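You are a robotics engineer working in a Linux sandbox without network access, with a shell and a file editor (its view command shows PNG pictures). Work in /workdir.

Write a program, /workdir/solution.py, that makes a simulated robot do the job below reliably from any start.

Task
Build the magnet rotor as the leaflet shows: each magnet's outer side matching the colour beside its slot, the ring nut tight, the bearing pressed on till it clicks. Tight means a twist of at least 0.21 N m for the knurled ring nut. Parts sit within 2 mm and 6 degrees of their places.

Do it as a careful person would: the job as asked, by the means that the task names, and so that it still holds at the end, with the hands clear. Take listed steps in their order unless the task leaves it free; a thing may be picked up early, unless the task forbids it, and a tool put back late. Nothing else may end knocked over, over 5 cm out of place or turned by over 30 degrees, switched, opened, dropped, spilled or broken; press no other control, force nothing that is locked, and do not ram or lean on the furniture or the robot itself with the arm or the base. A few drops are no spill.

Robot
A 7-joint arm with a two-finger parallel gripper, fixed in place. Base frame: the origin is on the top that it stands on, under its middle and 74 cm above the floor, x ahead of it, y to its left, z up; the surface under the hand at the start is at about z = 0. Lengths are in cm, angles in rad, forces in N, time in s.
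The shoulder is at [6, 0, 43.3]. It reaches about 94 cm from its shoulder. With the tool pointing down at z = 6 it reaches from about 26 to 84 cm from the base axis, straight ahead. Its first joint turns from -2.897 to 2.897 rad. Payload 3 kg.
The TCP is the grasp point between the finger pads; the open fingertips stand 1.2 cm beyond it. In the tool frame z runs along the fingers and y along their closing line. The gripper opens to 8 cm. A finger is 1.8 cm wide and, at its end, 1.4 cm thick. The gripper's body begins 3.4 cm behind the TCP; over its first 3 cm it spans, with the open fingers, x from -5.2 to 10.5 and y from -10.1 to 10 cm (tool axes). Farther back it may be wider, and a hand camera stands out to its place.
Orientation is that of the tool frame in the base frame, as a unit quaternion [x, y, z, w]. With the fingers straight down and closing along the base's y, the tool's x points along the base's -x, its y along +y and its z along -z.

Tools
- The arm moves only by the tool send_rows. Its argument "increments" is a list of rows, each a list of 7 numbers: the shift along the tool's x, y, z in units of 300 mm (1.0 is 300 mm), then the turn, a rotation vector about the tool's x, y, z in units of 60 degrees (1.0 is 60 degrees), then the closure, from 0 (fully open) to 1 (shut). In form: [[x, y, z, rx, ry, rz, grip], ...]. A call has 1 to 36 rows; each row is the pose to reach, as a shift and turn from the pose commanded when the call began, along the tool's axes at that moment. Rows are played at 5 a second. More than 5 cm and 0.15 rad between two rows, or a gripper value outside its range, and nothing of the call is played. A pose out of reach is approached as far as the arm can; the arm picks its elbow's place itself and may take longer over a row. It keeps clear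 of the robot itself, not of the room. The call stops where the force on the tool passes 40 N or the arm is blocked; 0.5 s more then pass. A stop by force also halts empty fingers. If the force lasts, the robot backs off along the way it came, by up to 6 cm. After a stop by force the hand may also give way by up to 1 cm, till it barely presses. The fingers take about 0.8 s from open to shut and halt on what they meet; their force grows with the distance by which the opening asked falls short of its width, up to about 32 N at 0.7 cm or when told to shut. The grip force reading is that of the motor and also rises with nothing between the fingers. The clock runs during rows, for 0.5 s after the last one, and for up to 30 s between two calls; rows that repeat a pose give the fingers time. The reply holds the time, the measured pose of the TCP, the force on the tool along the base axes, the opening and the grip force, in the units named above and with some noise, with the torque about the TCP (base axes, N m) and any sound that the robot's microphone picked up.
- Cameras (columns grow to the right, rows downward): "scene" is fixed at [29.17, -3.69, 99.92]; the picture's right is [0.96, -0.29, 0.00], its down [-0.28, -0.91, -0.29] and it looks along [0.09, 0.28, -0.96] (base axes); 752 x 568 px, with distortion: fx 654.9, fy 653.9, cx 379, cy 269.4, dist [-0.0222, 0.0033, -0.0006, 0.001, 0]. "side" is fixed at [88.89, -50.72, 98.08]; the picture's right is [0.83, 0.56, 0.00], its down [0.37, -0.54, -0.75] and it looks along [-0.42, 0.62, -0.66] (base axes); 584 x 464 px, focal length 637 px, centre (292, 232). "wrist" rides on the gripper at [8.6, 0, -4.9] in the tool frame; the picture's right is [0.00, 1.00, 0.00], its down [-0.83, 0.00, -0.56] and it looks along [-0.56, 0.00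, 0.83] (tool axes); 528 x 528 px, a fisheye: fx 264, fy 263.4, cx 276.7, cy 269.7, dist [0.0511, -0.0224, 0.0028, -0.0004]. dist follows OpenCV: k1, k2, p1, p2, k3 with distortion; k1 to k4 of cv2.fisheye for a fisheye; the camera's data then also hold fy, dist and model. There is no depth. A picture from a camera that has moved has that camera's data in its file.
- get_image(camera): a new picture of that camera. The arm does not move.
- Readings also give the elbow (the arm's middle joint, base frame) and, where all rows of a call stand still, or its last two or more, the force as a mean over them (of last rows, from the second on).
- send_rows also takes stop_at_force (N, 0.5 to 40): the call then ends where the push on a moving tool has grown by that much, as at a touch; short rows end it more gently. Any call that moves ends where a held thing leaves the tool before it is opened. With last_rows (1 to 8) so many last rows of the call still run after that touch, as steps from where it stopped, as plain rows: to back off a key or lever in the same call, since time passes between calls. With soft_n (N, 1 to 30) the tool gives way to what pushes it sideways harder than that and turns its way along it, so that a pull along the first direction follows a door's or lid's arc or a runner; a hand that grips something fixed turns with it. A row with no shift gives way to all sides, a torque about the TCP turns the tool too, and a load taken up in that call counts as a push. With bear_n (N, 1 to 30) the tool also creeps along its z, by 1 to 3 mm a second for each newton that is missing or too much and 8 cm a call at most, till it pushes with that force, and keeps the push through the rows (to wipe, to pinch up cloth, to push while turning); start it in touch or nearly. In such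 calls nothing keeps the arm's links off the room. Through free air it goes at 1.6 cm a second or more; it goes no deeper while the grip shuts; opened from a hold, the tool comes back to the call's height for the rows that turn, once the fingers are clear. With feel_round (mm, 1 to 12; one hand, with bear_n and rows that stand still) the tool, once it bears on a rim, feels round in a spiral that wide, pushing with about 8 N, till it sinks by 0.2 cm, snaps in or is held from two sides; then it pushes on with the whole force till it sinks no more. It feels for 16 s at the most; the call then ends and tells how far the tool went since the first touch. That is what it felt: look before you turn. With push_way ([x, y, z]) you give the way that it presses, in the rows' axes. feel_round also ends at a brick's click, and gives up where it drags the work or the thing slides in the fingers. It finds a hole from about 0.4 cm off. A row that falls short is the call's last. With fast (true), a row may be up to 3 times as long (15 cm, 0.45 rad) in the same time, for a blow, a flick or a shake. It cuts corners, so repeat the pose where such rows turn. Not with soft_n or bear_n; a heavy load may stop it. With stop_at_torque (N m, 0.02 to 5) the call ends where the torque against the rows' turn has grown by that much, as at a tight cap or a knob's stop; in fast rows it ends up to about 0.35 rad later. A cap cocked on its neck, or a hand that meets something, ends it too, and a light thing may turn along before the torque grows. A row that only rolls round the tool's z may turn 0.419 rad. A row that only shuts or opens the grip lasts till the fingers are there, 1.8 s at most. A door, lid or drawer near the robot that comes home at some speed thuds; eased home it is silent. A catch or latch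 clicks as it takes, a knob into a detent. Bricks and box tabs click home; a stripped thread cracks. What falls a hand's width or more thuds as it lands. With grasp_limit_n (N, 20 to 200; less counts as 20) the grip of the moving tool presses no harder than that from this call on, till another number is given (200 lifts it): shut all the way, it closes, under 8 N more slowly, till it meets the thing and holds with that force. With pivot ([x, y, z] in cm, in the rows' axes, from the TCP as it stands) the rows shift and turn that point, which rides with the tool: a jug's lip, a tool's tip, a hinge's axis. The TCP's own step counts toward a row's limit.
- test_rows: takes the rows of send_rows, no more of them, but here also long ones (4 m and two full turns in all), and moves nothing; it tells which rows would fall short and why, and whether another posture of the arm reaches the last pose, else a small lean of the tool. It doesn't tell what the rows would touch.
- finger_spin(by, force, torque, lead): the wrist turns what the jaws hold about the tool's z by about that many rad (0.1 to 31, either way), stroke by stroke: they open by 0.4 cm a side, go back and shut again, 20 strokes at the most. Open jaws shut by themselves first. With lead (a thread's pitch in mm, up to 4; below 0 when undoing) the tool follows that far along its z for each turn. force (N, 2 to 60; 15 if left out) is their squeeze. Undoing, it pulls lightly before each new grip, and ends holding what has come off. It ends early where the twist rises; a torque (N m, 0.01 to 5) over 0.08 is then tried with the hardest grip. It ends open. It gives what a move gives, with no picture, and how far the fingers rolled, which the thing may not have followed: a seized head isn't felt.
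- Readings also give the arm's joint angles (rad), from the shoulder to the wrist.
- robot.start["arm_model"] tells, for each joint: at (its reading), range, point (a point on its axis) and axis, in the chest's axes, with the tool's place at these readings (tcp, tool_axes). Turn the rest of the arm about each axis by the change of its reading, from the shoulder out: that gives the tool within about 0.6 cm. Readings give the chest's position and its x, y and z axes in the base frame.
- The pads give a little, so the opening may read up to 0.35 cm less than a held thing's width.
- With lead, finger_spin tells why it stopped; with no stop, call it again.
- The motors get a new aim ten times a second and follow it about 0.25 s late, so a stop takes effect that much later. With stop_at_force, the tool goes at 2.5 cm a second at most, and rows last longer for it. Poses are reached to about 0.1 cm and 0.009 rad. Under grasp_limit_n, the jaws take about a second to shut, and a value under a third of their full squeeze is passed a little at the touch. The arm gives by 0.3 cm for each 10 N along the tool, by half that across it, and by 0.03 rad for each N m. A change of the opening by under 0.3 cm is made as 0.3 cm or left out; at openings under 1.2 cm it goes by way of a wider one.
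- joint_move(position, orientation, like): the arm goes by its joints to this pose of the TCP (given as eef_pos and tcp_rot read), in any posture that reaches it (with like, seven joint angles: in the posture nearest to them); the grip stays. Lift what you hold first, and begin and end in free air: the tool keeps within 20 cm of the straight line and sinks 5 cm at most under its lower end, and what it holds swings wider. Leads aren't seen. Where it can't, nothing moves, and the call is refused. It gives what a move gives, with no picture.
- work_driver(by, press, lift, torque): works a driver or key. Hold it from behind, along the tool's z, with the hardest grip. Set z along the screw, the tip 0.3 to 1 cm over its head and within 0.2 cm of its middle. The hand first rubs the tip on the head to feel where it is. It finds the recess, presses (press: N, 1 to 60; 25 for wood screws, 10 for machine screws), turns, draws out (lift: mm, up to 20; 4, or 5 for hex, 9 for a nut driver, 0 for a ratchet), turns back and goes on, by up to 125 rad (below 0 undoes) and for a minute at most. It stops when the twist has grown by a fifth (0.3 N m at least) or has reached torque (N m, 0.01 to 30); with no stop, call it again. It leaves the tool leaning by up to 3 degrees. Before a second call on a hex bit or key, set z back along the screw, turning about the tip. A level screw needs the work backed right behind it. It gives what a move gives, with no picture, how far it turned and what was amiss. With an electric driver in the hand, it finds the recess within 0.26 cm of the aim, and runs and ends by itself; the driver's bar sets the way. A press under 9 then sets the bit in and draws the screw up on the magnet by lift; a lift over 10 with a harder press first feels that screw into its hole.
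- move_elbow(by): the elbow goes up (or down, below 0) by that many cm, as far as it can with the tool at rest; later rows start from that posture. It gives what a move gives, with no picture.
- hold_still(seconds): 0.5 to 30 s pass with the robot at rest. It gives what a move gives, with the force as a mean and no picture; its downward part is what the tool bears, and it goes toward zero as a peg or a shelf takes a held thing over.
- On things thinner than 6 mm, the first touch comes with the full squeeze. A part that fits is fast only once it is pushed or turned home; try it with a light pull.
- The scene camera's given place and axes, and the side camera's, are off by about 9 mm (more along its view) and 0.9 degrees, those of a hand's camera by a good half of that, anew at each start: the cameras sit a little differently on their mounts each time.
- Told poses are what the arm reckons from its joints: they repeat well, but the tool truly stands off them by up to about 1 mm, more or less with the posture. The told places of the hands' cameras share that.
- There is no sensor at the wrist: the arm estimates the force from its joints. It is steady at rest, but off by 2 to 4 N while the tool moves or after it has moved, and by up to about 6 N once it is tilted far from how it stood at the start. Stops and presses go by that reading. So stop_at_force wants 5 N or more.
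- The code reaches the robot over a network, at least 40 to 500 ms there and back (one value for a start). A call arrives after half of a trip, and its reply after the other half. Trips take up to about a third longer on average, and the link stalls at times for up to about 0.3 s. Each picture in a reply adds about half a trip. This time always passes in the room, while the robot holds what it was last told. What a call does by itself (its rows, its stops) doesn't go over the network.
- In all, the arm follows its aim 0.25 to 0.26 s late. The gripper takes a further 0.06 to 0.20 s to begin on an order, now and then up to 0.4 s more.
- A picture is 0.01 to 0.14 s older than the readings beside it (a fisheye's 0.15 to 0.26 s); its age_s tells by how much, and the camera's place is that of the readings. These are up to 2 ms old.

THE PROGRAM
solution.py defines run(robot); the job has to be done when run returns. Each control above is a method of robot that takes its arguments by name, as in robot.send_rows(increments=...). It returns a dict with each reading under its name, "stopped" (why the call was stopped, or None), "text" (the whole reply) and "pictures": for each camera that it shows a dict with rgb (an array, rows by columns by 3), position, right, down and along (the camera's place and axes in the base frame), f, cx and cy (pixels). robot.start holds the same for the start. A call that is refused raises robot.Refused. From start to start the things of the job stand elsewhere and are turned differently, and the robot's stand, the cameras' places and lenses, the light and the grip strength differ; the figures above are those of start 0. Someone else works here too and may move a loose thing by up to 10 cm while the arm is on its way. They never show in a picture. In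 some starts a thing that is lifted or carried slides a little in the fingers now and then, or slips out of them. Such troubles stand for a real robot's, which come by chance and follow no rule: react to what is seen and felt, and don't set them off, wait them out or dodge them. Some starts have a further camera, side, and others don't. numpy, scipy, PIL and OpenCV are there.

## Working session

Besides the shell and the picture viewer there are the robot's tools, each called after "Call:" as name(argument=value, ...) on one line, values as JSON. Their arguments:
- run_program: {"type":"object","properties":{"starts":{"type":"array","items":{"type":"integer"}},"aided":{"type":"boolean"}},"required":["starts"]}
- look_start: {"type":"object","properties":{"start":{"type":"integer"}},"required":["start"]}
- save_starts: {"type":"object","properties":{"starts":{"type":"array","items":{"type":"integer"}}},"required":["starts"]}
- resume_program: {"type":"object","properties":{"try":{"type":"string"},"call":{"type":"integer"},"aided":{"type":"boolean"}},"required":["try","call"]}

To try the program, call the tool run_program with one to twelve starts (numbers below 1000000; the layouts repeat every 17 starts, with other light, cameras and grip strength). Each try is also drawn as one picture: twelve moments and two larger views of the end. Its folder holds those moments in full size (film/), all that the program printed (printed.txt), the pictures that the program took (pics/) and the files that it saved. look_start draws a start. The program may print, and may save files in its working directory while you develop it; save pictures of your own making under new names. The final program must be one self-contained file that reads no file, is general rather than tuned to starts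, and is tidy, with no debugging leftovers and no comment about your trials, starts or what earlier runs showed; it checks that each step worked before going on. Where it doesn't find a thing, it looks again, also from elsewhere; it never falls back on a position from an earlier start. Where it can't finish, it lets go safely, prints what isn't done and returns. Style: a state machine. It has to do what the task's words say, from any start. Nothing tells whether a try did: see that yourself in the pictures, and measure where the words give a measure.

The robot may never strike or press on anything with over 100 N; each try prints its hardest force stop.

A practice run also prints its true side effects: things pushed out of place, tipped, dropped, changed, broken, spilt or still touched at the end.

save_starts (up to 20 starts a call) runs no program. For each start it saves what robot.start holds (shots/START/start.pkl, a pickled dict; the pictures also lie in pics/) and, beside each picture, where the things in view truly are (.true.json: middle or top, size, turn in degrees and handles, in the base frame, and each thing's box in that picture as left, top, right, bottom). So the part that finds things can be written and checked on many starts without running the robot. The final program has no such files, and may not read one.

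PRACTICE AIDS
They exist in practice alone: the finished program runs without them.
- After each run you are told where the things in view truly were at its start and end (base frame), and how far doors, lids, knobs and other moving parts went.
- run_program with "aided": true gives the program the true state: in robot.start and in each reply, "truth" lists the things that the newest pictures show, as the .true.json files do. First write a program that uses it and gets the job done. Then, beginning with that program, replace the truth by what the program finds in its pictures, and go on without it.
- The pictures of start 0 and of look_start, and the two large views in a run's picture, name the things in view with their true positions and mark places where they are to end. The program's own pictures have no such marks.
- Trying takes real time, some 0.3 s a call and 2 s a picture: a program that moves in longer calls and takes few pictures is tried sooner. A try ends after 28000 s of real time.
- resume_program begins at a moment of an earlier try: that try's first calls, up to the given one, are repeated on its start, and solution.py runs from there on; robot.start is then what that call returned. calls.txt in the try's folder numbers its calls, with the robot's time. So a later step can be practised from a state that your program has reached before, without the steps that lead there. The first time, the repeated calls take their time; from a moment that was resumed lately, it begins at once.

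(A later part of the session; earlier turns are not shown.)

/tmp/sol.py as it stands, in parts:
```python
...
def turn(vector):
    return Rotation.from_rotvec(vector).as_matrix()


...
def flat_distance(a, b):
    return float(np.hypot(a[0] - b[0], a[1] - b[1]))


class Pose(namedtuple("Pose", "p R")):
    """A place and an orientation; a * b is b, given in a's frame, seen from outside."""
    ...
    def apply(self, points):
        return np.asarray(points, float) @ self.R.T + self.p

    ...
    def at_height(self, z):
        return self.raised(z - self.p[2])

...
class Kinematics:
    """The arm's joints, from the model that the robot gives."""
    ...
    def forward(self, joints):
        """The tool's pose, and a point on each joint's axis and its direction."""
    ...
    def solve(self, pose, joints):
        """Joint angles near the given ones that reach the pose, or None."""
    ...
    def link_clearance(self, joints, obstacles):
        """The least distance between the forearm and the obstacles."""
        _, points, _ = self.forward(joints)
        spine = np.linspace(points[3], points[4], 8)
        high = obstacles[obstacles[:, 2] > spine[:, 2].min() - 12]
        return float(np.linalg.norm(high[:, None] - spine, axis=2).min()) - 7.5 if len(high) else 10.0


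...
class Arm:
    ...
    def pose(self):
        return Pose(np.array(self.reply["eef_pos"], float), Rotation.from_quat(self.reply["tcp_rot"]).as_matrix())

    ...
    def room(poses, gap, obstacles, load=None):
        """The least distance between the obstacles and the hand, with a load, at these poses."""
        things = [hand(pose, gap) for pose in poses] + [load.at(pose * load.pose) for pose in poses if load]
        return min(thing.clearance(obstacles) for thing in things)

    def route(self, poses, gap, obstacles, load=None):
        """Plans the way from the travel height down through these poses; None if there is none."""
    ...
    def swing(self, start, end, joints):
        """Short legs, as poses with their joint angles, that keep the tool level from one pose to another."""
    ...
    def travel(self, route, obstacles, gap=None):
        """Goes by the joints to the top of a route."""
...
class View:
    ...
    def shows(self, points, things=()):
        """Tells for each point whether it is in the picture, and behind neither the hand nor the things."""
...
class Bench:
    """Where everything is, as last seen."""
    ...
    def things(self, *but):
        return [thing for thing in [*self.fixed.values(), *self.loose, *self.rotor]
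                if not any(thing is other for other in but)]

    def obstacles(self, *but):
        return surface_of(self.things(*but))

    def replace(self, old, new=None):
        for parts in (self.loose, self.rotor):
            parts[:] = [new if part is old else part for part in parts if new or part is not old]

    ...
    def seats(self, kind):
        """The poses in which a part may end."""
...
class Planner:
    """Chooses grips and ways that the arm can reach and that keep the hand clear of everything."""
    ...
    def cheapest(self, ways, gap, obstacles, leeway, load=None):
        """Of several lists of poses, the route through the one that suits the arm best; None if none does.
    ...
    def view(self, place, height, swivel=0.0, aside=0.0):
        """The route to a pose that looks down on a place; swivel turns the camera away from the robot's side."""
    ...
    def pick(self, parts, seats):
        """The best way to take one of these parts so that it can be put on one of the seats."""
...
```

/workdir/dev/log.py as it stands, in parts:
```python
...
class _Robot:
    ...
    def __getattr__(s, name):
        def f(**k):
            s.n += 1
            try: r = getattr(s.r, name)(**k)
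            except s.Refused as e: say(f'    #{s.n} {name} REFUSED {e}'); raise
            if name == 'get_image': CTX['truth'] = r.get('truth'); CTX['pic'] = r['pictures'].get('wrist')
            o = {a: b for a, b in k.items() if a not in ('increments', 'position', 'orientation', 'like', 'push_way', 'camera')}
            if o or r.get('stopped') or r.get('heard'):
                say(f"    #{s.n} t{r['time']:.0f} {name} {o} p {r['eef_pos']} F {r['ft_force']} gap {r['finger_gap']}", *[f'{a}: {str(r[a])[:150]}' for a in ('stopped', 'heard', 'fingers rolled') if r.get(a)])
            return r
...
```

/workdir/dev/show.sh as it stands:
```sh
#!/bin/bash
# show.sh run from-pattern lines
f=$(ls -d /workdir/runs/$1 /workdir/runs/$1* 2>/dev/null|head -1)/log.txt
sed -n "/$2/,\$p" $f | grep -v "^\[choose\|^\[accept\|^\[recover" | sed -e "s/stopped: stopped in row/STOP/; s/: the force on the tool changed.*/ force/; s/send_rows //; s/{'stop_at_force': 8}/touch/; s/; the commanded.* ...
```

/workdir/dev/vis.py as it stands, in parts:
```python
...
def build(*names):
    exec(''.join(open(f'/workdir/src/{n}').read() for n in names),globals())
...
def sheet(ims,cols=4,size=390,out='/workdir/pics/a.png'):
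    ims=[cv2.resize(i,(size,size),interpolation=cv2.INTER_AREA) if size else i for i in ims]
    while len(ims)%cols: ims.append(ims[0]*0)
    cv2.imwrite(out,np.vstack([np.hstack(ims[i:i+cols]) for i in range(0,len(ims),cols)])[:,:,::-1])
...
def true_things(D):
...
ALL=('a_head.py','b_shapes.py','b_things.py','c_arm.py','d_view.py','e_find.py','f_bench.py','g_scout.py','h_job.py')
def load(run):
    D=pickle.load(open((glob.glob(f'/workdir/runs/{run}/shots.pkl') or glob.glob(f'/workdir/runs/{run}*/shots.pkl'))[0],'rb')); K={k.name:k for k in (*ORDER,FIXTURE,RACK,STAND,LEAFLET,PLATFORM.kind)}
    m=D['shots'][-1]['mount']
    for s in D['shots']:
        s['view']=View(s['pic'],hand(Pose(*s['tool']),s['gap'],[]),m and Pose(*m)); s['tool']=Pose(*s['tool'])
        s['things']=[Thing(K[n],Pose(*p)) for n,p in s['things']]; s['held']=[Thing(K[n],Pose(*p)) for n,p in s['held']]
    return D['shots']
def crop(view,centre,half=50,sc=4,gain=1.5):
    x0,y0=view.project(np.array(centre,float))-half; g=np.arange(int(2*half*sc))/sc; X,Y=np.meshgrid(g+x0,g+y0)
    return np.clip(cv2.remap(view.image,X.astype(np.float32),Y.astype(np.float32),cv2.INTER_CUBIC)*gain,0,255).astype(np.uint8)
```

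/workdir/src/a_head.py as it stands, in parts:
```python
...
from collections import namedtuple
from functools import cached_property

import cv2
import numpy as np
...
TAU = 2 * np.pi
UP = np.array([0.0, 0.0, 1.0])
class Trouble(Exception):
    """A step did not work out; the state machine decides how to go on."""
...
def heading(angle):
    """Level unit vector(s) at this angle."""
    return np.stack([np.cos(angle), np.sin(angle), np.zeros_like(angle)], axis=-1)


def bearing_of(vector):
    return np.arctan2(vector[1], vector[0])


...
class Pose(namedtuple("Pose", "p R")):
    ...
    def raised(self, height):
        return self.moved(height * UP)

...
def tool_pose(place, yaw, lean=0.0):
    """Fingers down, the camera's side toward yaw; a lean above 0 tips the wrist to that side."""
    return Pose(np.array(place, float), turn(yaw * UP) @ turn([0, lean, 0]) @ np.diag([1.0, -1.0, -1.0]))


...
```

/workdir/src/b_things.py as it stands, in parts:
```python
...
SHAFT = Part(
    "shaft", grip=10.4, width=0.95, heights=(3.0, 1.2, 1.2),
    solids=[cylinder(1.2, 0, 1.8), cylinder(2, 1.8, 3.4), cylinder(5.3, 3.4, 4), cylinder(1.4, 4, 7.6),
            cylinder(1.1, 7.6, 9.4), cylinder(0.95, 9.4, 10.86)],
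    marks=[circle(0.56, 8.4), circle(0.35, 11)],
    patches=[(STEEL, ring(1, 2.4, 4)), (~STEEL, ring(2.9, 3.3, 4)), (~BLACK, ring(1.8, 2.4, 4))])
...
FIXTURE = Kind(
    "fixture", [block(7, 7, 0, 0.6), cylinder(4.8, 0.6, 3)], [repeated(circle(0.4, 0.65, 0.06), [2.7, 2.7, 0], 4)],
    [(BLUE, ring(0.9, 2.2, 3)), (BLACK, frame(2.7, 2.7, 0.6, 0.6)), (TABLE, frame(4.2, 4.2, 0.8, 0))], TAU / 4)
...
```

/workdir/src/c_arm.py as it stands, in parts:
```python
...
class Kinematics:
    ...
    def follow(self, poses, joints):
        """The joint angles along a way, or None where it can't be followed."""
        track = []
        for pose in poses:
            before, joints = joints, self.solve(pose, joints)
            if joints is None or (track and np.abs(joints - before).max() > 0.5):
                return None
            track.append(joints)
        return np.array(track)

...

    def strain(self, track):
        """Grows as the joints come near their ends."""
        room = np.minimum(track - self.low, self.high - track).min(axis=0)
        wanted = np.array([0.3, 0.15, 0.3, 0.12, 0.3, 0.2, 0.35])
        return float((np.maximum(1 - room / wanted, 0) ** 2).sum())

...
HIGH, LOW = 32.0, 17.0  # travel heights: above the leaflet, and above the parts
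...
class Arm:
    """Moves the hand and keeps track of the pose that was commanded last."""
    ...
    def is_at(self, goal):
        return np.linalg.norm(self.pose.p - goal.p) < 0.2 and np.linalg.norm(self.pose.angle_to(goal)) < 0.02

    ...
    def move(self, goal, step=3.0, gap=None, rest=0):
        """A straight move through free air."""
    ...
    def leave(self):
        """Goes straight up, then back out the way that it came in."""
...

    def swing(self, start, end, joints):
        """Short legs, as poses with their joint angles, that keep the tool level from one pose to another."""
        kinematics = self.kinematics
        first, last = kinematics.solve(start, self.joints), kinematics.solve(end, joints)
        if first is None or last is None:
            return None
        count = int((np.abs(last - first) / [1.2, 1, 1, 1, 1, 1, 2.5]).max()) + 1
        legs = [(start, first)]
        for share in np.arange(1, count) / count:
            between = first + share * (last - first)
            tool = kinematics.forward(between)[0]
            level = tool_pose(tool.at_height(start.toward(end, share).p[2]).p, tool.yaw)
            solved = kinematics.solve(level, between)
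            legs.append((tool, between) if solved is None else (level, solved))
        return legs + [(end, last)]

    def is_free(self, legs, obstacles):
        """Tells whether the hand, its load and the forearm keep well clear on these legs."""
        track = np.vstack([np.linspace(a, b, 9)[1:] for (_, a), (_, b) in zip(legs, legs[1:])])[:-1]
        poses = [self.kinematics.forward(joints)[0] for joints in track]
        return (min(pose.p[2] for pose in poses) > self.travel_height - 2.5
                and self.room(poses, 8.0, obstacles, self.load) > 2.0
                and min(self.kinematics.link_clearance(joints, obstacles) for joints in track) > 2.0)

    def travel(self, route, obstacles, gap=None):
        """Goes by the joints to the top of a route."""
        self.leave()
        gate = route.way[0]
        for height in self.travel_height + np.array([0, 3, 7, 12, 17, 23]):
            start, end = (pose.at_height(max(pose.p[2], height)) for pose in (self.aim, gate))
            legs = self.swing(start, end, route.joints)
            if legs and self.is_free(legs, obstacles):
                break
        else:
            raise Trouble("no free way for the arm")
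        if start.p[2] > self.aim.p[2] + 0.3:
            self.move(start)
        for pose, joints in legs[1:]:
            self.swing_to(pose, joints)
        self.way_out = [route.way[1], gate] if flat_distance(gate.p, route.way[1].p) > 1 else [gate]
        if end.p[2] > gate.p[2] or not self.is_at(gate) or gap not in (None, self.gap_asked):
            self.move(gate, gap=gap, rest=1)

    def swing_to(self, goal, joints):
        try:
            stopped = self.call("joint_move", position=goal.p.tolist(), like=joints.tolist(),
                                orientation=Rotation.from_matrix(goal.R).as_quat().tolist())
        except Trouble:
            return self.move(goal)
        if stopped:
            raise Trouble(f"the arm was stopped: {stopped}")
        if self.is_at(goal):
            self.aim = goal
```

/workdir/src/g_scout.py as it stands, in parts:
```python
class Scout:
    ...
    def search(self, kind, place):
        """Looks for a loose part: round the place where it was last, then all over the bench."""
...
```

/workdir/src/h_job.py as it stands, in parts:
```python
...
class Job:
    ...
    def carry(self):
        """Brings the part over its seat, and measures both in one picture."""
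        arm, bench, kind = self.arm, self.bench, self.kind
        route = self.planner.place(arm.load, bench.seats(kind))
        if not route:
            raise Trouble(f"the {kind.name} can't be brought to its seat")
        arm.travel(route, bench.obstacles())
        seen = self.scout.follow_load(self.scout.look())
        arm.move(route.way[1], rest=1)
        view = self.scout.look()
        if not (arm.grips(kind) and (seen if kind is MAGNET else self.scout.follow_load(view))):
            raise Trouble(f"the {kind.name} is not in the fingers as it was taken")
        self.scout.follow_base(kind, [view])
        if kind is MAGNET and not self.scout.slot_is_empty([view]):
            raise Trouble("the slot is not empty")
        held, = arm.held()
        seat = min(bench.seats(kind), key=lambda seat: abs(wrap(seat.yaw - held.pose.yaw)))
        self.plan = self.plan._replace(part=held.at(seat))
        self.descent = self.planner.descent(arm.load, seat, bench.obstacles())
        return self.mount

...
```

```bash
cd /workdir && cat > /tmp/k.py <<'E'
import re,glob,numpy as np,pickle
np.set_printoptions(precision=2,suppress=True,linewidth=220)
for f in sorted(glob.glob('/workdir/runs/01[345]_*/log.txt')):
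    on=False; last=''
    for l in open(f):
        if 'refit shaft' in l: last=l.split('err')[1].split('dyaw')[0]
        if 'sightings fixture' in l: pass
        if l.startswith('[mount] shaft'): on=True; zs=[]; ps=[]; continue
        if on and l.startswith('['): on=False; print(f.split('/')[-2],last,ps[0],' '.join(f'{z:.2f}'[1:] for z in zs))
        m=re.search(r' p \[(.*?)\]',l)
        if on and m: p=np.array(m[1].split(','),float); zs.append(p[2]); ps.append(p[:2])
E
python /tmp/k.py; grep -h "the shaft\|pocket" start0/*.txt 2>/dev/null | head -3
```

```text
013_start10  [-0.05  0.02 -0.03]  [52.3  -4.24] 3.38 3.36 3.31 3.22 2.68 1.78
014_start1  [ 0.09  0.03 -0.11]  [ 24.09 -34.97] 3.34 3.34 3.32 3.26 2.94 2.22 1.56
014_start10  [-0.02  0.02 -0.09]  [52.32 -4.17] 3.43 3.41 3.32 3.24 2.81 2.24 1.58
015_start11  [ 0.03 -0.06 -0.1 ]  [39.66 31.  ] 3.32 3.31 3.32 3.30 3.23 2.96 2.56 2.23 1.58
015_start12  [ 0.15  0.14 -0.08]  [ 34.02 -40.01] 3.26 2.69 1.64
015_start13  [ 0.09  0.03 -0.02]  [39.97 33.99] 1.63
015_start2  [-0.09 -0.02 -0.14]  [40.15 34.02] 3.29 3.30 3.30 3.29 3.29 3.30 3.28 3.25 2.99 2.57 1.66
015_start3  [ 0.1  -0.   -0.07]  [49.96 24.14] 3.25 2.96 2.27 1.58
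015_start4  [-0.07 -0.07  0.05]  [39.85 34.02] 1.59
015_start5  [-0.04  0.02 -0.12]  [52.4  -4.14] 3.24 3.30 3.34 3.38 3.37 3.37 3.36 3.33 3.26 2.80 1.62
015_start6  [-0.04 -0.05 -0.12]  [39.98 34.12] 3.39 3.39 3.37 3.36 3.36 3.36 3.37 3.26 3.31 3.32 3.33 3.32 3.32 3.30
015_start6  [-0.04 -0.04 -0.11]  [40.07 34.06] 3.34 3.32 3.31 3.32 3.31 3.31 3.32 3.31 3.30 3.30 3.29 3.29 3.29 3.29
015_start6  [-0.   -0.05 -0.19]  [39.77 33.98] 3.27 3.27 3.28 3.24 3.21 3.18 2.96 1.53
015_start7  [ 0.1  -0.03 -0.04]  [29.96 29.08] 3.41 3.40 3.39 3.40 3.40 3.40 3.40 3.40 3.39 3.37 3.36 3.36 3.36 3.35
015_start7  [ 0.01 -0.07 -0.14]  [29.82 29.  ] 3.36 3.34 3.34 3.33 3.30 3.30 3.23 2.93 1.78 1.56
015_start8  [ 0.02 -0.12 -0.05]  [ 45.44 -11.31] 3.37 3.34 3.31 3.31 3.30 3.23 3.02 3.01 3.01 2.99 2.46 1.87 1.55
015_start9  [ 0.02  0.02 -0.1 ]  [39.95 34.09] 3.21 3.29 3.33 3.35 3.35 3.35 3.33 3.29 3.20 3.07 3.09 2.57 2.06 1.59
```

```bash
cd /workdir && cat > /tmp/t.py <<'E'
exec(open('/workdir/dev/vis.py').read()); build(*ALL); np.set_printoptions(precision=2,suppress=True,linewidth=220)
ims=[]
for r,ii in (('015_start6',range(11,19)),('015_start7',range(11,17))):
  S=load(r)
  for i in ii:
    s=S[i]; t=[t for t in s['truth'] or [] if 'shaft' in t['name']]; print(r,i,s['tag'],f"tool yaw {np.degrees(s['tool'].yaw):.0f}",[(u['centre'],u['yaw'],u['tilt']) for u in t])
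  F=[t for t in S[12]['things'] if t.kind is FIXTURE][0]
  vs=sorted(S[:10],key=lambda s:np.linalg.norm(s['view'].camera.p-F.pose.p))
  ims+=[crop(s['view'],F.pose.p+3*UP,30,7,1.6) for s in vs[:2]]
  sh=[t for t in S[10]['things'] if t.kind is SHAFT][0]
  vs=sorted(S[:10],key=lambda s:-flat_distance(s['view'].camera.p,sh.pose.p)/s['view'].camera.p[2]*s['view'].shows(sh.pose.apply([[0,0,1]]))[0])
  ims+=[crop(s['view'],sh.pose.p+2*UP,30,7,1.6) for s in vs[:2]]
sheet(ims,4,390)
E
python /tmp/t.py
```

```text
015_start6 11 grasp shaft 0 tool yaw -120 [([35.9, 43.3, 5.5], -173.0, 0)]
015_start6 12 carry shaft 0 tool yaw -0 [([40.1, 34.0, 12.1], -53.0, 0)]
015_start6 13 carry shaft 0 tool yaw -0 [([40.1, 34.0, 10.0], -53.0, 0)]
015_start6 14 carry shaft 0 tool yaw -0 [([39.9, 34.1, 12.2], -53.0, 1)]
015_start6 15 carry shaft 0 tool yaw 0 [([39.9, 34.2, 10.0], -54.0, 1)]
015_start6 16 carry shaft 0 tool yaw -0 [([40.3, 34.1, 12.2], -54.0, 3)]
015_start6 17 carry shaft 0 tool yaw 0 [([40.2, 34.1, 10.1], -54.0, 3)]
015_start6 18 inspect shaft 0 tool yaw -123 [([40.0, 34.0, 6.7], -178.0, 0)]
015_start7 11 grasp shaft 0 tool yaw -120 [([31.2, 42.2, 5.5], 23.0, 0)]
015_start7 12 carry shaft 0 tool yaw -0 [([30.0, 29.1, 12.1], 143.0, 0)]
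015_start7 13 carry shaft 0 tool yaw -0 [([30.0, 29.1, 10.0], 143.0, 0)]
015_start7 14 carry shaft 0 tool yaw -1 [([30.1, 29.1, 12.1], 146.0, 3)]
015_start7 15 carry shaft 0 tool yaw -0 [([30.1, 29.2, 10.1], 146.0, 3)]
015_start7 16 inspect shaft 0 tool yaw -144 [([30.0, 29.0, 6.7], 2.0, 0)]
```

View /workdir/pics/a.png

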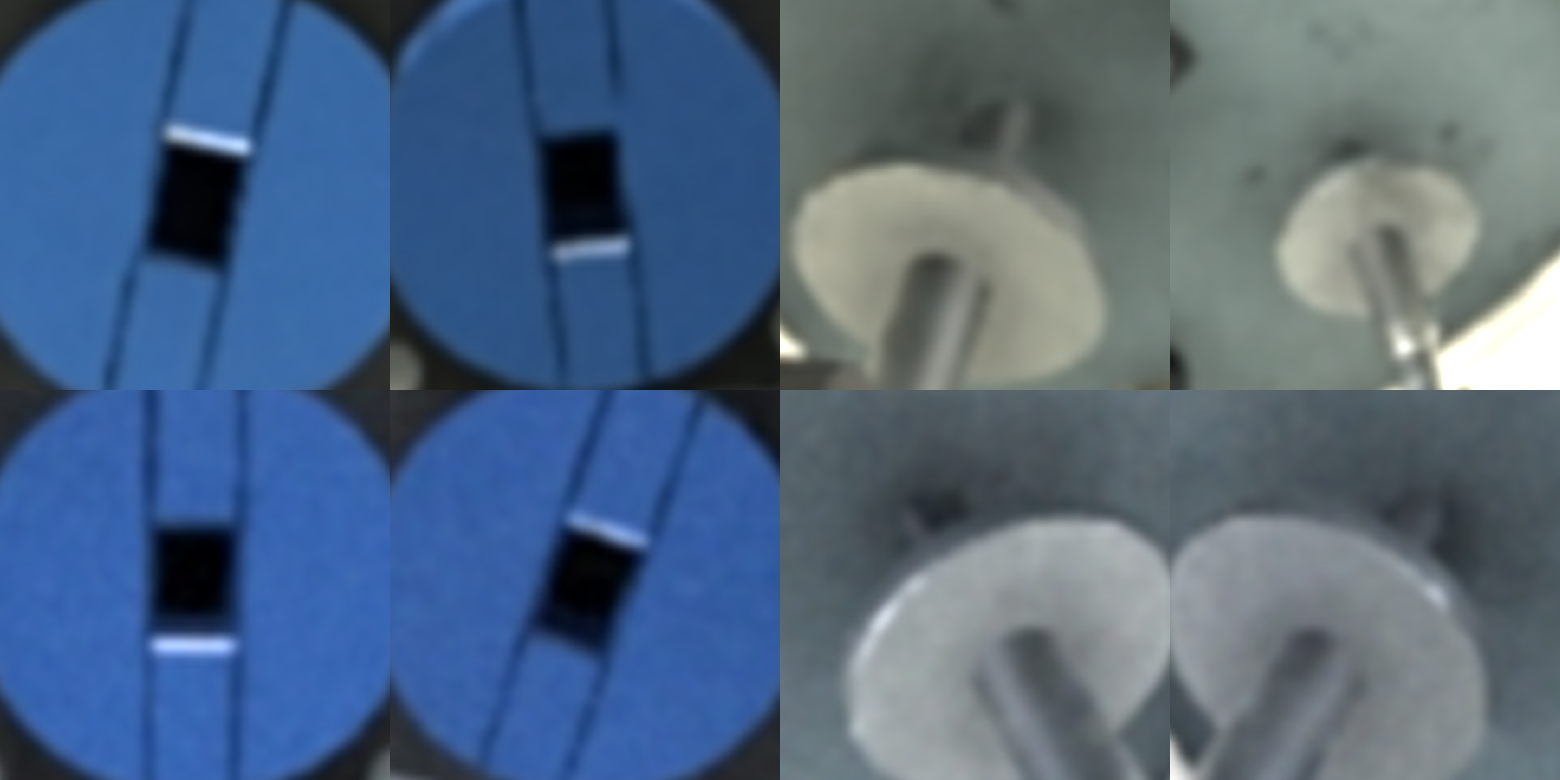

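```bash
cd /workdir && cat dev/t9.py; ls shots | tr '\n' ' '; grep -v "sightings\|shot" runs/015_start0/log.txt | cut -c1-160 | head -8
```

```text
exec(open('/workdir/dev/vis.py').read())
build('a_head.py','b_shapes.py','b_things.py','c_arm.py','d_view.py','e_find.py','f_bench.py')
class R:
    class Refused(Exception): pass
def layout(k):
    r=R(); r.start=pickle.load(open(f'/workdir/shots/{k}/start.pkl','rb')); T={}
    for f in glob.glob(f'/workdir/shots/{k}/pics/*.true.json'):
        j=json.load(open(f)); j=j if isinstance(j,list) else j['things']
        for t in j: T[(t['name'],tuple(np.round(t['centre'][:2])))]=t
    return r,true_things(dict(truth=list(T.values())))
if __name__=='__main__':
  for k in map(int,sys.argv[1:]):
    r,T=layout(k); a=Arm(r); a.travel_height=LOW; b=Bench(); p=Planner(a,b); t0=time.time()
    for t in T.values():
        if isinstance(t.kind,Part): b.loose.append(t)
        else: b.fixed[t.kind]=t
    out=[]
    for kind in ORDER:
        if kind is MAGNET and len(b.rotor)==2:
            c=b.rotor[1].pose; rad=bearing_of(c.p-a.kinematics.shoulder)
            b.slots=sorted(range(6),key=lambda s:-abs(np.cos(c.yaw+s*TAU/6-rad)))
        parts=[t for t in b.loose if t.kind is kind]
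        if not parts: out.append(kind.name[:2]+' absent'); 
        pl=p.pick(parts,b.seats(kind))
        if pl is None: out.append(kind.name[:2]+' NONE')
        else:
            g=pl.route.way[-1]; out.append(f"{kind.name[:2]} {pl.cost:.1f}/{np.arcsin(np.clip(-g.R[2,0],-1,1)):.2f}".replace('/0.00','').replace('/-0.00','')); b.replace(pl.part)
        b.rotor.append(Thing(kind,b.seats(kind)[0]))
        if kind is MAGNET: b.slots.pop(0)
    print(k,len(T),' '.join(out),f'{time.time()-t0:.0f}s',flush=True)
0 1 10 11 12 13 14 15 16 2 3 4 5 6 7 8 9 [survey] shaft 0 t0 cpu1 call 0 p [25.03 34.79 32.75] yaw 180 lean -0.00 gap 8.01
[choose] shaft 0 t66 cpu53 call 27 p [41.26 23.53 16.99] yaw 100 lean 0.00 gap 8.01
[approach] shaft 0 t66 cpu66 call 27 p [41.26 23.53 16.99] yaw 100 lean 0.00 gap 8.01
  TROUBLE no free way for the arm
[recover] shaft 0 t66 cpu66 call 27 p [41.26 23.53 16.99] yaw 100 lean 0.00 gap 8.01
[choose] shaft 0 t66 cpu66 call 27 p [41.26 23.53 16.99] yaw 100 lean 0.00 gap 8.01
[approach] shaft 0 t66 cpu77 call 27 p [41.26 23.53 16.99] yaw 100 lean 0.00 gap 8.01
  TROUBLE no free way for the arm
```

```bash
cd /workdir && cat > dev/fake.py <<'E'
exec(open('/workdir/dev/vis.py').read()); build(*ALL); np.set_printoptions(precision=2,suppress=True,linewidth=220)
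class Fake:
    class Refused(Exception): pass
    def __init__(s,k):
        s.start=pickle.load(open(f'/workdir/shots/{k}/start.pkl','rb')); s.K=Kinematics(s.start); s.q=np.array(s.start['joint angles']); s.gap=8.0
        s.pose=Pose(np.array(s.start['eef_pos']),Rotation.from_quat(s.start['tcp_rot']).as_matrix()); T={}
        for f in glob.glob(f'/workdir/shots/{k}/pics/*.true.json'):
            j=json.load(open(f)); j=j if isinstance(j,list) else j['things']
            for t in j: T[(t['name'],tuple(np.round(t['centre'][:2])))]=t
        s.things=true_things(dict(truth=list(T.values())))
    def reply(s): return {'eef_pos':s.pose.p,'tcp_rot':Rotation.from_matrix(s.pose.R).as_quat(),'joint angles':s.q,'finger_gap':s.gap,'stopped':None}
    def send_rows(s,increments,**k):
        p0=s.pose
        for r in np.array(increments):
            p=p0*Pose(r[:3]*30,turn(r[3:6]*TAU/6)); q=s.K.solve(p,s.q)
            if q is None: break
            s.q,s.pose,s.gap=q,p,8*(1-r[6])
        return s.reply()
    def joint_move(s,position,orientation,like):
        s.pose=Pose(np.array(position),Rotation.from_quat(orientation).as_matrix()); s.q=np.array(like); return s.reply()
def setup(k):
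    r=Fake(k); a=Arm(r); a.travel_height=LOW; b=Bench(); p=Planner(a,b)
    for t in r.things.values():
        if isinstance(t.kind,Part): b.loose.append(t)
        else: b.fixed[t.kind]=t
    return r,a,b,p
E
cat > /tmp/t.py <<'E'
exec(open('/workdir/dev/fake.py').read())
r,a,b,p=setup(0); m=b.fixed[FIXTURE].pose.p; ob=b.obstacles()
for side in ((2.1, 4), (0.7, -6), (-0.7, 4), (-2.1, -6)):
    rt=p.view(m,LOW,*side)
    if rt: a.travel(rt,ob,8.0)
print(a.pose.p,a.joints)
pl=p.pick([t for t in b.loose if t.kind is SHAFT],b.seats(SHAFT)); g=pl.route.way[0]; print(pl.cost,g.p,np.degrees(g.yaw),g.R[2],pl.route.joints)
for h in LOW+np.array([0,3,7,12,17,23]):
    s,e=(q.at_height(max(q.p[2],h)) for q in (a.aim,g)); legs=a.swing(s,e,pl.route.joints)
    if not legs: print(h,'no legs',a.kinematics.solve(s,a.joints),a.kinematics.solve(e,pl.route.joints)); continue
    track=np.vstack([np.linspace(x,y,9)[1:] for (_,x),(_,y) in zip(legs,legs[1:])])[:-1]; poses=[a.kinematics.forward(j)[0] for j in track]
    print(h,len(legs),min(q.p[2] for q in poses),a.room(poses,8.0,ob),min(a.kinematics.link_clearance(j,ob) for j in track))
E
python /tmp/t.py
```

```text
[41.06 23.09 17.  ] [ 2.02  0.85 -1.25  2.53  1.32  0.82  1.11]
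0.3999391486488051 [29.08 25.19 17.  ] -130.0 [ 0.  0. -1.] [-0.96  0.74  1.5   2.79 -1.27  0.78  0.8 ]
17.0 4 4.347991915286078 -1.7676168822910796 10.0
20.0 4 3.8922839719002553 -2.0953798201151 4.3485331131910545
24.0 5 5.2915425062280335 -2.1928277578513793 4.654376647728901
29.0 5 6.765306444538723 -2.3133583098541393 4.273179154907105
34.0 6 8.06882053684371 -2.9879773572374866 2.915927391385262
40.0 6 8.988676895256816 -3.652772668975956 0.8451808400021896
```

```bash
cd /workdir && python - <<'E'
f='src/c_arm.py'; s=open(f).read()
a=s.index('    def swing(self'); b=s.index('    def swing_to(self')
new='''    def is_free(self, legs, obstacles):
        """Tells whether the hand, its load and the forearm keep well clear from each posture to the next."""
        track = np.vstack([np.linspace(a, b, 9)[1:] for a, b in zip(legs, legs[1:])])[:-1]
        poses = [self.kinematics.forward(joints)[0] for joints in track]
        return (min(pose.p[2] for pose in poses) > self.travel_height - 2.5
                and self.room(poses, 8.0, obstacles, self.load) > 2.0
                and min(self.kinematics.link_clearance(joints, obstacles) for joints in track) > 2.0)

    def transfers(self, route):
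        """Lists of postures from over the tool to over a route: the lowest and the most direct first."""
        kinematics = self.kinematics
        for lift, stops in sorted(product((0, 3, 7, 12, 17, 23), range(3)), key=lambda way: way[0] + 8 * way[1]):
            height = self.travel_height + lift
            first, last = (kinematics.solve(pose.at_height(max(pose.p[2], height)), joints)
                           for pose, joints in ((self.aim, self.joints), (route.way[0], route.joints)))
            if first is not None and last is not None:
                shares = np.linspace(0, 1, stops) if stops > 1 else [0.5] * stops
                postures = [first, *(kinematics.roomy(first, last, share, height + 6) for share in shares), last]
                yield [first] + [leg for a, b in zip(postures, postures[1:]) for leg in kinematics.legs(a, b)]

    def travel(self, route, obstacles, gap=None):
        """Goes by the joints to the top of a route."""
        self.leave()
        gate = route.way[0]
        legs = next((legs for legs in self.transfers(route) if self.is_free(legs, obstacles)), None)
        if legs is None:
            raise Trouble("no free way for the arm")
        poses = [self.kinematics.forward(joints)[0] for joints in legs]
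        if poses[0].p[2] > self.aim.p[2] + 0.3:
            self.move(poses[0])
        for pose, joints in zip(poses[1:], legs[1:]):
            self.swing_to(pose, joints)
        self.way_out = [route.way[1], gate] if flat_distance(gate.p, route.way[1].p) > 1 else [gate]
        if not self.is_at(gate) or gap not in (None, self.gap_asked):
            self.move(gate, gap=gap, rest=1)

'''
s=s[:a]+new+s[b:]
s=s.replace('''    def strain(self, track):''','''    def roomy(self, first, last, share, height):
        """An elbow-up posture with the tool well out and at this height, at a share of the way between two others."""
        sides = [bearing_of(self.forward(joints)[0].p - self.shoulder) for joints in (first, last)]
        side, joints = np.interp(share, [0, 1], sides), np.array(self.FAMILIES[0])
        joints[0], joints[6] = side, np.interp(share, [0, 1], [first[6], last[6]])
        place = self.shoulder * [1, 1, 0] + 48 * heading(side) + height * UP
        solved = self.solve(tool_pose(place, self.forward(joints)[0].yaw), joints)
        return joints if solved is None else solved

    def legs(self, first, last):
        """Postures, a short way apart, that keep the tool level and at its height from one posture to another."""
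        count = int((np.abs(last - first) / [1.2, 1, 1, 1, 1, 1, 2.5]).max()) + 1
        heights = np.linspace(*(self.forward(joints)[0].p[2] for joints in (first, last)), count + 1)
        legs = []
        for between, height in zip(np.linspace(first, last, count + 1)[1:-1], heights[1:]):
            tool = self.forward(between)[0]
            level = self.solve(tool_pose(tool.at_height(height).p, tool.yaw), between)
            legs.append(between if level is None else level)
        return legs + [last]

    def strain(self, track):''')
open(f,'w').write(s)
f='src/a_head.py'; s=open(f).read(); s=s.replace('from functools import cached_property\n','from functools import cached_property\nfrom itertools import product\n'); open(f,'w').write(s)
E
cat > dev/t10.py <<'E'
exec(open('/workdir/dev/fake.py').read())
for k in map(int,sys.argv[1:]):
    r,a,b,p=setup(k); m=b.fixed[FIXTURE].pose.p; ob=b.obstacles(); rng=np.random.default_rng(k); R=[]
    while len(R)<25:
        if len(R)%2: rt=p.view(m+rng.uniform(0,30)*heading(rng.uniform(0,TAU)),LOW+rng.choice([0,8]),rng.uniform(-2.2,2.2))
        else:
            g=tool_pose(m+rng.uniform(8,30)*heading(rng.uniform(0,TAU))+3*UP,rng.uniform(0,TAU),rng.choice([0,0,0.4,-0.4,-0.8]))
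            rt=p.cheapest([[g.raised(4),g]],4,ob,1.0)
        if rt: R.append(rt)
    out=''; t0=time.time()
    for rt in R:
        n=[0]; f=a.is_free
        def g(l,o): n[0]+=1; return f(l,o)
        a.is_free=g
        try: a.travel(rt,ob,8.0); out+=f'{n[0]} '
        except Trouble as e: out+=f'X({str(e)[:6]}) '
        del a.is_free
    print(k,out,f'{time.time()-t0:.0f}s',flush=True)
E
(python dev/t10.py 0 7 1 15 > /tmp/o1 2>&1 &  python dev/t10.py 11 8 12 16 > /tmp/o2 2>&1; wait); cat /tmp/o1 /tmp/o2
```

```text
0 1 1 1 1 1 1 1 1 1 1 1 1 1 1 1 1 1 1 4 2 1 1 1 1 1  1s
7 1 1 4 1 1 1 1 1 1 1 1 1 1 1 1 1 1 1 1 1 1 1 1 1 1  1s
1 1 2 4 4 1 4 3 1 1 1 1 1 1 1 2 1 1 1 1 1 3 1 1 2 1  1s
15 1 1 1 1 1 1 1 1 1 1 1 1 1 1 2 1 1 1 1 1 1 1 1 1 1  1s
11 1 1 1 1 1 4 1 1 1 1 1 4 1 1 1 1 1 1 1 1 1 4 1 1 1  1s
8 1 1 1 1 1 1 1 1 1 1 1 2 3 1 1 3 1 1 1 1 1 1 2 2 1  1s
12 1 1 1 1 1 1 1 1 1 1 1 1 1 1 1 1 1 1 1 1 1 1 1 1 1  1s
16 1 1 1 1 1 1 1 4 4 1 1 1 1 4 3 1 1 1 1 1 1 1 1 1 1  1s
```

```bash
cd /workdir && cat > /tmp/t.py <<'E'
exec(open('/workdir/dev/vis.py').read()); build(*ALL); np.set_printoptions(precision=2,suppress=True,linewidth=220)
import re
ims=[]
for r in ('015_start4','015_start9','015_start13','015_start8'):
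    S=load(r); L=open(f'runs/{r}/log.txt').read(); i=int(re.findall(r'shot (\d+)',L[:L.index('slot is not empty')])[-1])
    for s in (S[i-1],S[i]):
        ims.append(crop(s['view'],S[i]['held'][0].pose.at_height(8.2).p,60,3.25,1.3))
sheet(ims,4,390)
E
python /tmp/t.py
```

```text
(no output)
```

View /workdir/pics/a.png

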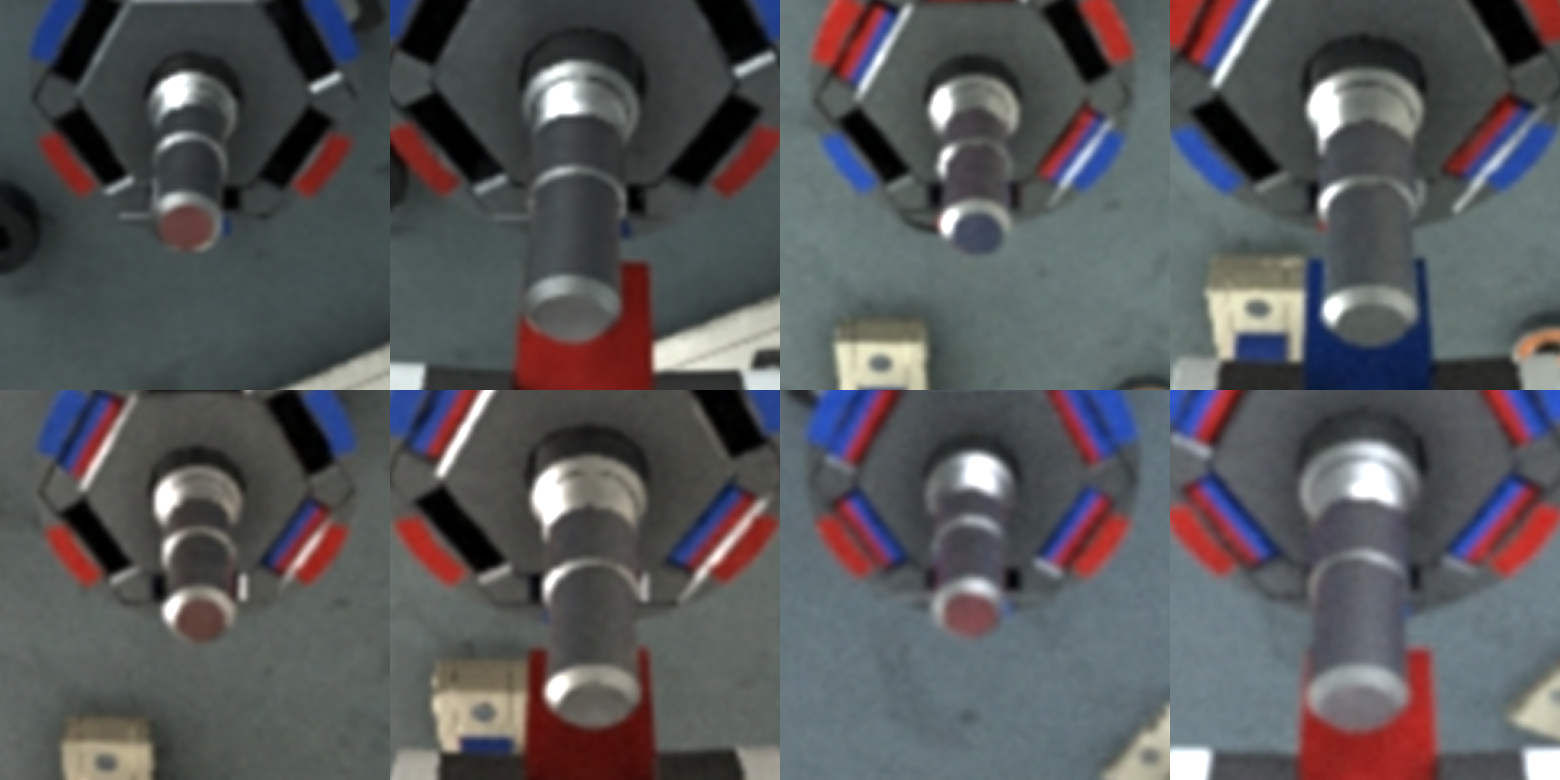

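```bash
cd /workdir && cat > dev/stats.py <<'E'
import re,glob,sys,collections,numpy as np
np.set_printoptions(precision=2,suppress=True,linewidth=220)
R=collections.defaultdict(list); M=collections.defaultdict(list); H=collections.defaultdict(list); P=[]
for f in sorted(sum((glob.glob(f'/workdir/runs/{a}_*/log.txt') for a in sys.argv[1:]),[])):
    st=None; n=0
    for l in open(f):
        m=re.match(r'\[(\w+)\] ([a-z ]+) \d',l)
        if m:
            if st and st[0]=='mount': M[st[1]].append(cur)
            if st and st[0]=='press': P.append((f.split('/')[-2][4:],st[1],cur))
            st=m.groups(); n=0; cur=''
        m=re.match(r'  refit (.*) n\d q (\S+) like (\S+) .*?(?:err \[(.*?)\]|$)',l)
        if m: R[st[0],m[1],n].append([float(m[2]),float(m[3]),*(map(float,m[4].split()) if m[4] else [0,0,0]),'REJ' in l]); n+=1
        if 'stop_at_force' in l: cur+='t'
        elif 'feel_round' in l: cur+='f'
        elif 'bear_n' in l: cur+='b'
        if 'heard' in l: cur+='('+l.split('heard: ')[1].strip()+')'
        m=re.match(r'  height (\S+)',l)
        if m: H[st[1]].append(m[1][:4])
for k,v in R.items():
    v=np.array(v); g=v[v[:,5]==0]
    if len(g): print(k,len(v),'rej',int(v[:,5].sum()),'q',np.percentile(g[:,0],[0,10,50]),'like',np.percentile(g[:,1],[0,10,50]),'exy',np.percentile(np.hypot(g[:,2],g[:,3]),[50,90,100]),'ez',np.percentile(g[:,4],[0,50,100]))
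for k,v in M.items():
    if k!='shaft': print('mount',k,dict(collections.Counter(v)))
for k,v in H.items(): print('height',k,dict(collections.Counter(x[:3] if k!='bearing' else x for x in v)))
print(P)
E
python dev/stats.py 015; dev/show.sh 015_start2 '^.mount. magnet 7' 18
```

```text
('approach', 'shaft', 0) 11 rej 0 q [0.5  0.58 0.64] like [1. 1. 1.] exy [0.08 0.11 0.18] ez [-0.07 -0.07 -0.07]
('approach', 'shaft', 1) 11 rej 0 q [0.5  0.57 0.63] like [0.99 1.   1.  ] exy [0.07 0.12 0.19] ez [-0.07 -0.07 -0.07]
('carry', 'shaft', 0) 14 rej 0 q [0.49 0.5  0.55] like [0.47 0.63 0.99] exy [0.06 0.15 0.18] ez [-0.23 -0.09 -0.03]
('carry', 'shaft', 1) 14 rej 0 q [0.48 0.5  0.56] like [0.55 0.84 1.  ] exy [0.08 0.12 0.21] ez [-0.19 -0.1   0.05]
('inspect', 'shaft', 0) 11 rej 0 q [0.59 0.62 0.67] like [0.82 0.97 1.  ] exy [0.07 0.13 0.13] ez [-0.06  0.    0.1 ]
('approach', 'core', 0) 11 rej 0 q [0.61 0.67 0.71] like [1. 1. 1.] exy [0.07 0.14 0.19] ez [0. 0. 0.]
('approach', 'core', 1) 11 rej 0 q [0.59 0.63 0.66] like [1. 1. 1.] exy [0.07 0.16 0.19] ez [0. 0. 0.]
('carry', 'core', 0) 10 rej 0 q [0.46 0.53 0.6 ] like [0.93 0.94 1.  ] exy [0.06 0.13 0.14] ez [-0.07  0.01  0.05]
('carry', 'core', 1) 10 rej 0 q [0.51 0.55 0.62] like [0.87 0.93 1.  ] exy [0.06 0.15 0.16] ez [-0.04  0.    0.03]
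('inspect', 'core', 0) 10 rej 0 q [0.61 0.64 0.67] like [0.94 0.99 1.  ] exy [0.06 0.13 0.2 ] ez [-0.04  0.01  0.08]
('approach', 'magnet', 0) 63 rej 0 q [0.48 0.64 0.82] like [0.64 0.64 0.81] exy [0.08 0.73 0.82] ez [-0.75 -0.05 -0.05]
('approach', 'magnet', 1) 63 rej 0 q [0.39 0.63 0.79] like [0.61 0.65 0.87] exy [0.08 0.75 0.81] ez [-0.75 -0.05 -0.05]
('carry', 'magnet', 0) 78 rej 0 q [0.52 0.66 0.78] like [0.43 0.55 0.74] exy [0.1  0.19 0.27] ez [-0.13 -0.04  0.2 ]
('approach', 'plate', 0) 6 rej 0 q [0.76 0.78 0.81] like [1. 1. 1.] exy [0.06 0.09 0.11] ez [0. 0. 0.]
('approach', 'plate', 1) 6 rej 0 q [0.68 0.71 0.77] like [1. 1. 1.] exy [0.05 0.1  0.12] ez [0. 0. 0.]
('carry', 'plate', 0) 6 rej 0 q [0.48 0.52 0.62] like [0.99 0.99 1.  ] exy [0.08 0.14 0.18] ez [-0.12  0.01  0.05]
('carry', 'plate', 1) 6 rej 0 q [0.64 0.64 0.68] like [0.99 0.99 1.  ] exy [0.04 0.12 0.17] ez [-0.05 -0.03  0.03]
('inspect', 'plate', 0) 6 rej 0 q [0.79 0.8  0.82] like [0.98 0.98 0.99] exy [0.06 0.19 0.23] ez [-0.01  0.04  0.13]
('approach', 'ring nut', 0) 7 rej 0 q [0.7  0.7  0.77] like [0.98 0.98 0.99] exy [0.09 0.2  0.25] ez [0. 0. 0.]
('approach', 'ring nut', 1) 7 rej 1 q [0.59 0.59 0.68] like [0.96 0.97 1.  ] exy [0.08 0.21 0.24] ez [0. 0. 0.]
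('carry', 'ring nut', 0) 6 rej 0 q [0.46 0.52 0.65] like [0.7  0.77 0.96] exy [0.11 0.14 0.14] ez [-0.09 -0.02  0.06]
('carry', 'ring nut', 1) 6 rej 0 q [0.49 0.54 0.64] like [0.7  0.74 0.96] exy [0.12 0.16 0.17] ez [-0.03 -0.01  0.04]
('inspect', 'ring nut', 0) 20 rej 0 q [0.55 0.61 0.66] like [0.84 0.88 0.96] exy [0.13 0.23 0.33] ez [-0.37 -0.17 -0.04]
('approach', 'bearing', 0) 6 rej 0 q [0.74 0.75 0.9 ] like [1. 1. 1.] exy [0.05 0.14 0.19] ez [0. 0. 0.]
('approach', 'bearing', 1) 6 rej 0 q [0.73 0.73 0.8 ] like [0.95 0.95 0.98] exy [0.05 0.13 0.19] ez [0. 0. 0.]
('carry', 'bearing', 0) 5 rej 0 q [0.57 0.59 0.63] like [0.96 0.98 1.  ] exy [0.08 0.14 0.15] ez [-0.04 -0.01  0.03]
('carry', 'bearing', 1) 5 rej 0 q [0.61 0.62 0.64] like [0.97 0.98 1.  ] exy [0.09 0.18 0.22] ez [-0.02  0.    0.02]
('inspect', 'bearing', 0) 10 rej 0 q [0.69 0.69 0.73] like [0.88 0.91 0.96] exy [0.07 0.17 0.19] ez [-0.03  0.02  0.08]
mount core {'t': 10}
mount magnet {'t': 31, 'ttttttt': 2, 'ttt': 7, 'tt': 9, 'tttt': 1, 'tttttt': 1}
mount plate {'t': 6}
mount ring nut {'t': 6}
mount bearing {'t': 3, 'tf': 2}
height shaft {'1.2': 8, '1.3': 3}
height core {'5.2': 6, '5.1': 4}
height magnet {'5.3': 12, '5.2': 24, '5.5': 12, '5.6': 2}
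height plate {'8.3': 1, '8.2': 4, '8.1': 1}
height ring nut {'9.4': 3, '8.9': 3, '9.3': 2, '8.8': 9, '8.7': 2, '9.2': 1}
height bearing {'10.7': 4, '10.6': 4, '10.5': 2}
[('start11', 'magnet', 'tb'), ('start12', 'magnet', 'tb'), ('start12', 'bearing', 'tbbb(snap)'), ('start13', 'magnet', 'tb'), ('start13', 'bearing', 'tbbb(snap)'), ('start2', 'magnet', 'tb'), ('start2', 'magnet', 'tb'), ('start2', 'bearing', 'tbb(snap)'), ('start3', 'magnet', 'tb'), ('start3', 'magnet', 'tb'), ('start3', 'bearing', 'tbb(snap)'), ('start5', 'magnet', 'tb'), ('start5', 'magnet', 'tb'), ('start6', 'magnet', 'tb'), ('start6', 'magnet', 'tb'), ('start6', 'bearing', 'tbbb(snap)'), ('start8', 'magnet', 'tb'), ('start8', 'magnet', 'tb'), ('start9', 'magnet', 'tb')]
[mount] magnet 7 t415 call 272 p [40.91 32.13 12.88] yaw 118 lean -0.00 gap 1.51
 #275 t420 touch p [40.88, 32.24, 11.27] F [0.4, -1.5, 2.6] gap 1.51 STOP 5 force
 #282 t427 touch p [40.93, 32.23, 11.24] F [-0.6, -0.1, -0.4] gap 1.51 STOP 5 force
 #288 t434 touch p [40.84, 32.38, 11.38] F [-0.5, -2.1, 1.7] gap 1.51 STOP 5 force
 #295 t441 touch p [40.74, 32.17, 11.36] F [1.1, 0.3, 2.4] gap 1.51 STOP 4 force
 #302 t449 touch p [41.0, 32.35, 11.27] F [0.1, -0.2, 0.0] gap 1.51 STOP 5 force
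 #309 t456 touch p [41.0, 32.05, 11.36] F [-1.2, 0.4, 0.7] gap 1.51 STOP 5 force
 #313 t461 touch p [40.75, 32.46, 11.35] F [-1.8, 1.0, 2.5] gap 1.51 STOP 4 force
 TROUBLE the magnet does not go on
[carry] magnet 7 t463 call 315 p [40.66 32.43 17. ] yaw 118 lean -0.00 gap 1.51
s67 INHAND magnet true [-0.09 -0.02 1.66] tilt 3 model [-0.11 0.03 1.73] gap 1.51
 refit magnet n1 q 0.75 like 0.75 moved [-0.02 -0.09 0. ] at [40.93 32.12 13.78] err [ 0.03 -0.08 -0.07] dyaw 0 tilt 3 
s68 INHAND magnet true [-0.08 0.03 1.69] tilt 3 model [-0.18 -0.03 1.73] gap 1.51
 base core n1 top [39.97 34. 8.2 ] moved [0. 0.02 0. ] at [39.97 34. 5.2 ] err [-0.03 -0. -0. ] 
[mount] magnet 7 t466 call 319 p [40.83 32.25 12.89] yaw 118 lean -0.00 gap 1.51
 #325 t473 touch p [40.93, 32.43, 11.25] F [-1.6, -0.6, 0.4] gap 1.51 STOP 6 force
 #329 t478 touch p [40.98, 32.27, 9.93] F [-2.7, -1.0, 7.8] gap 1.51
[inspect] magnet 7 t480 call 330 p [40.97 32.26 9.92] yaw 119 lean -0.00 gap 2.4
```

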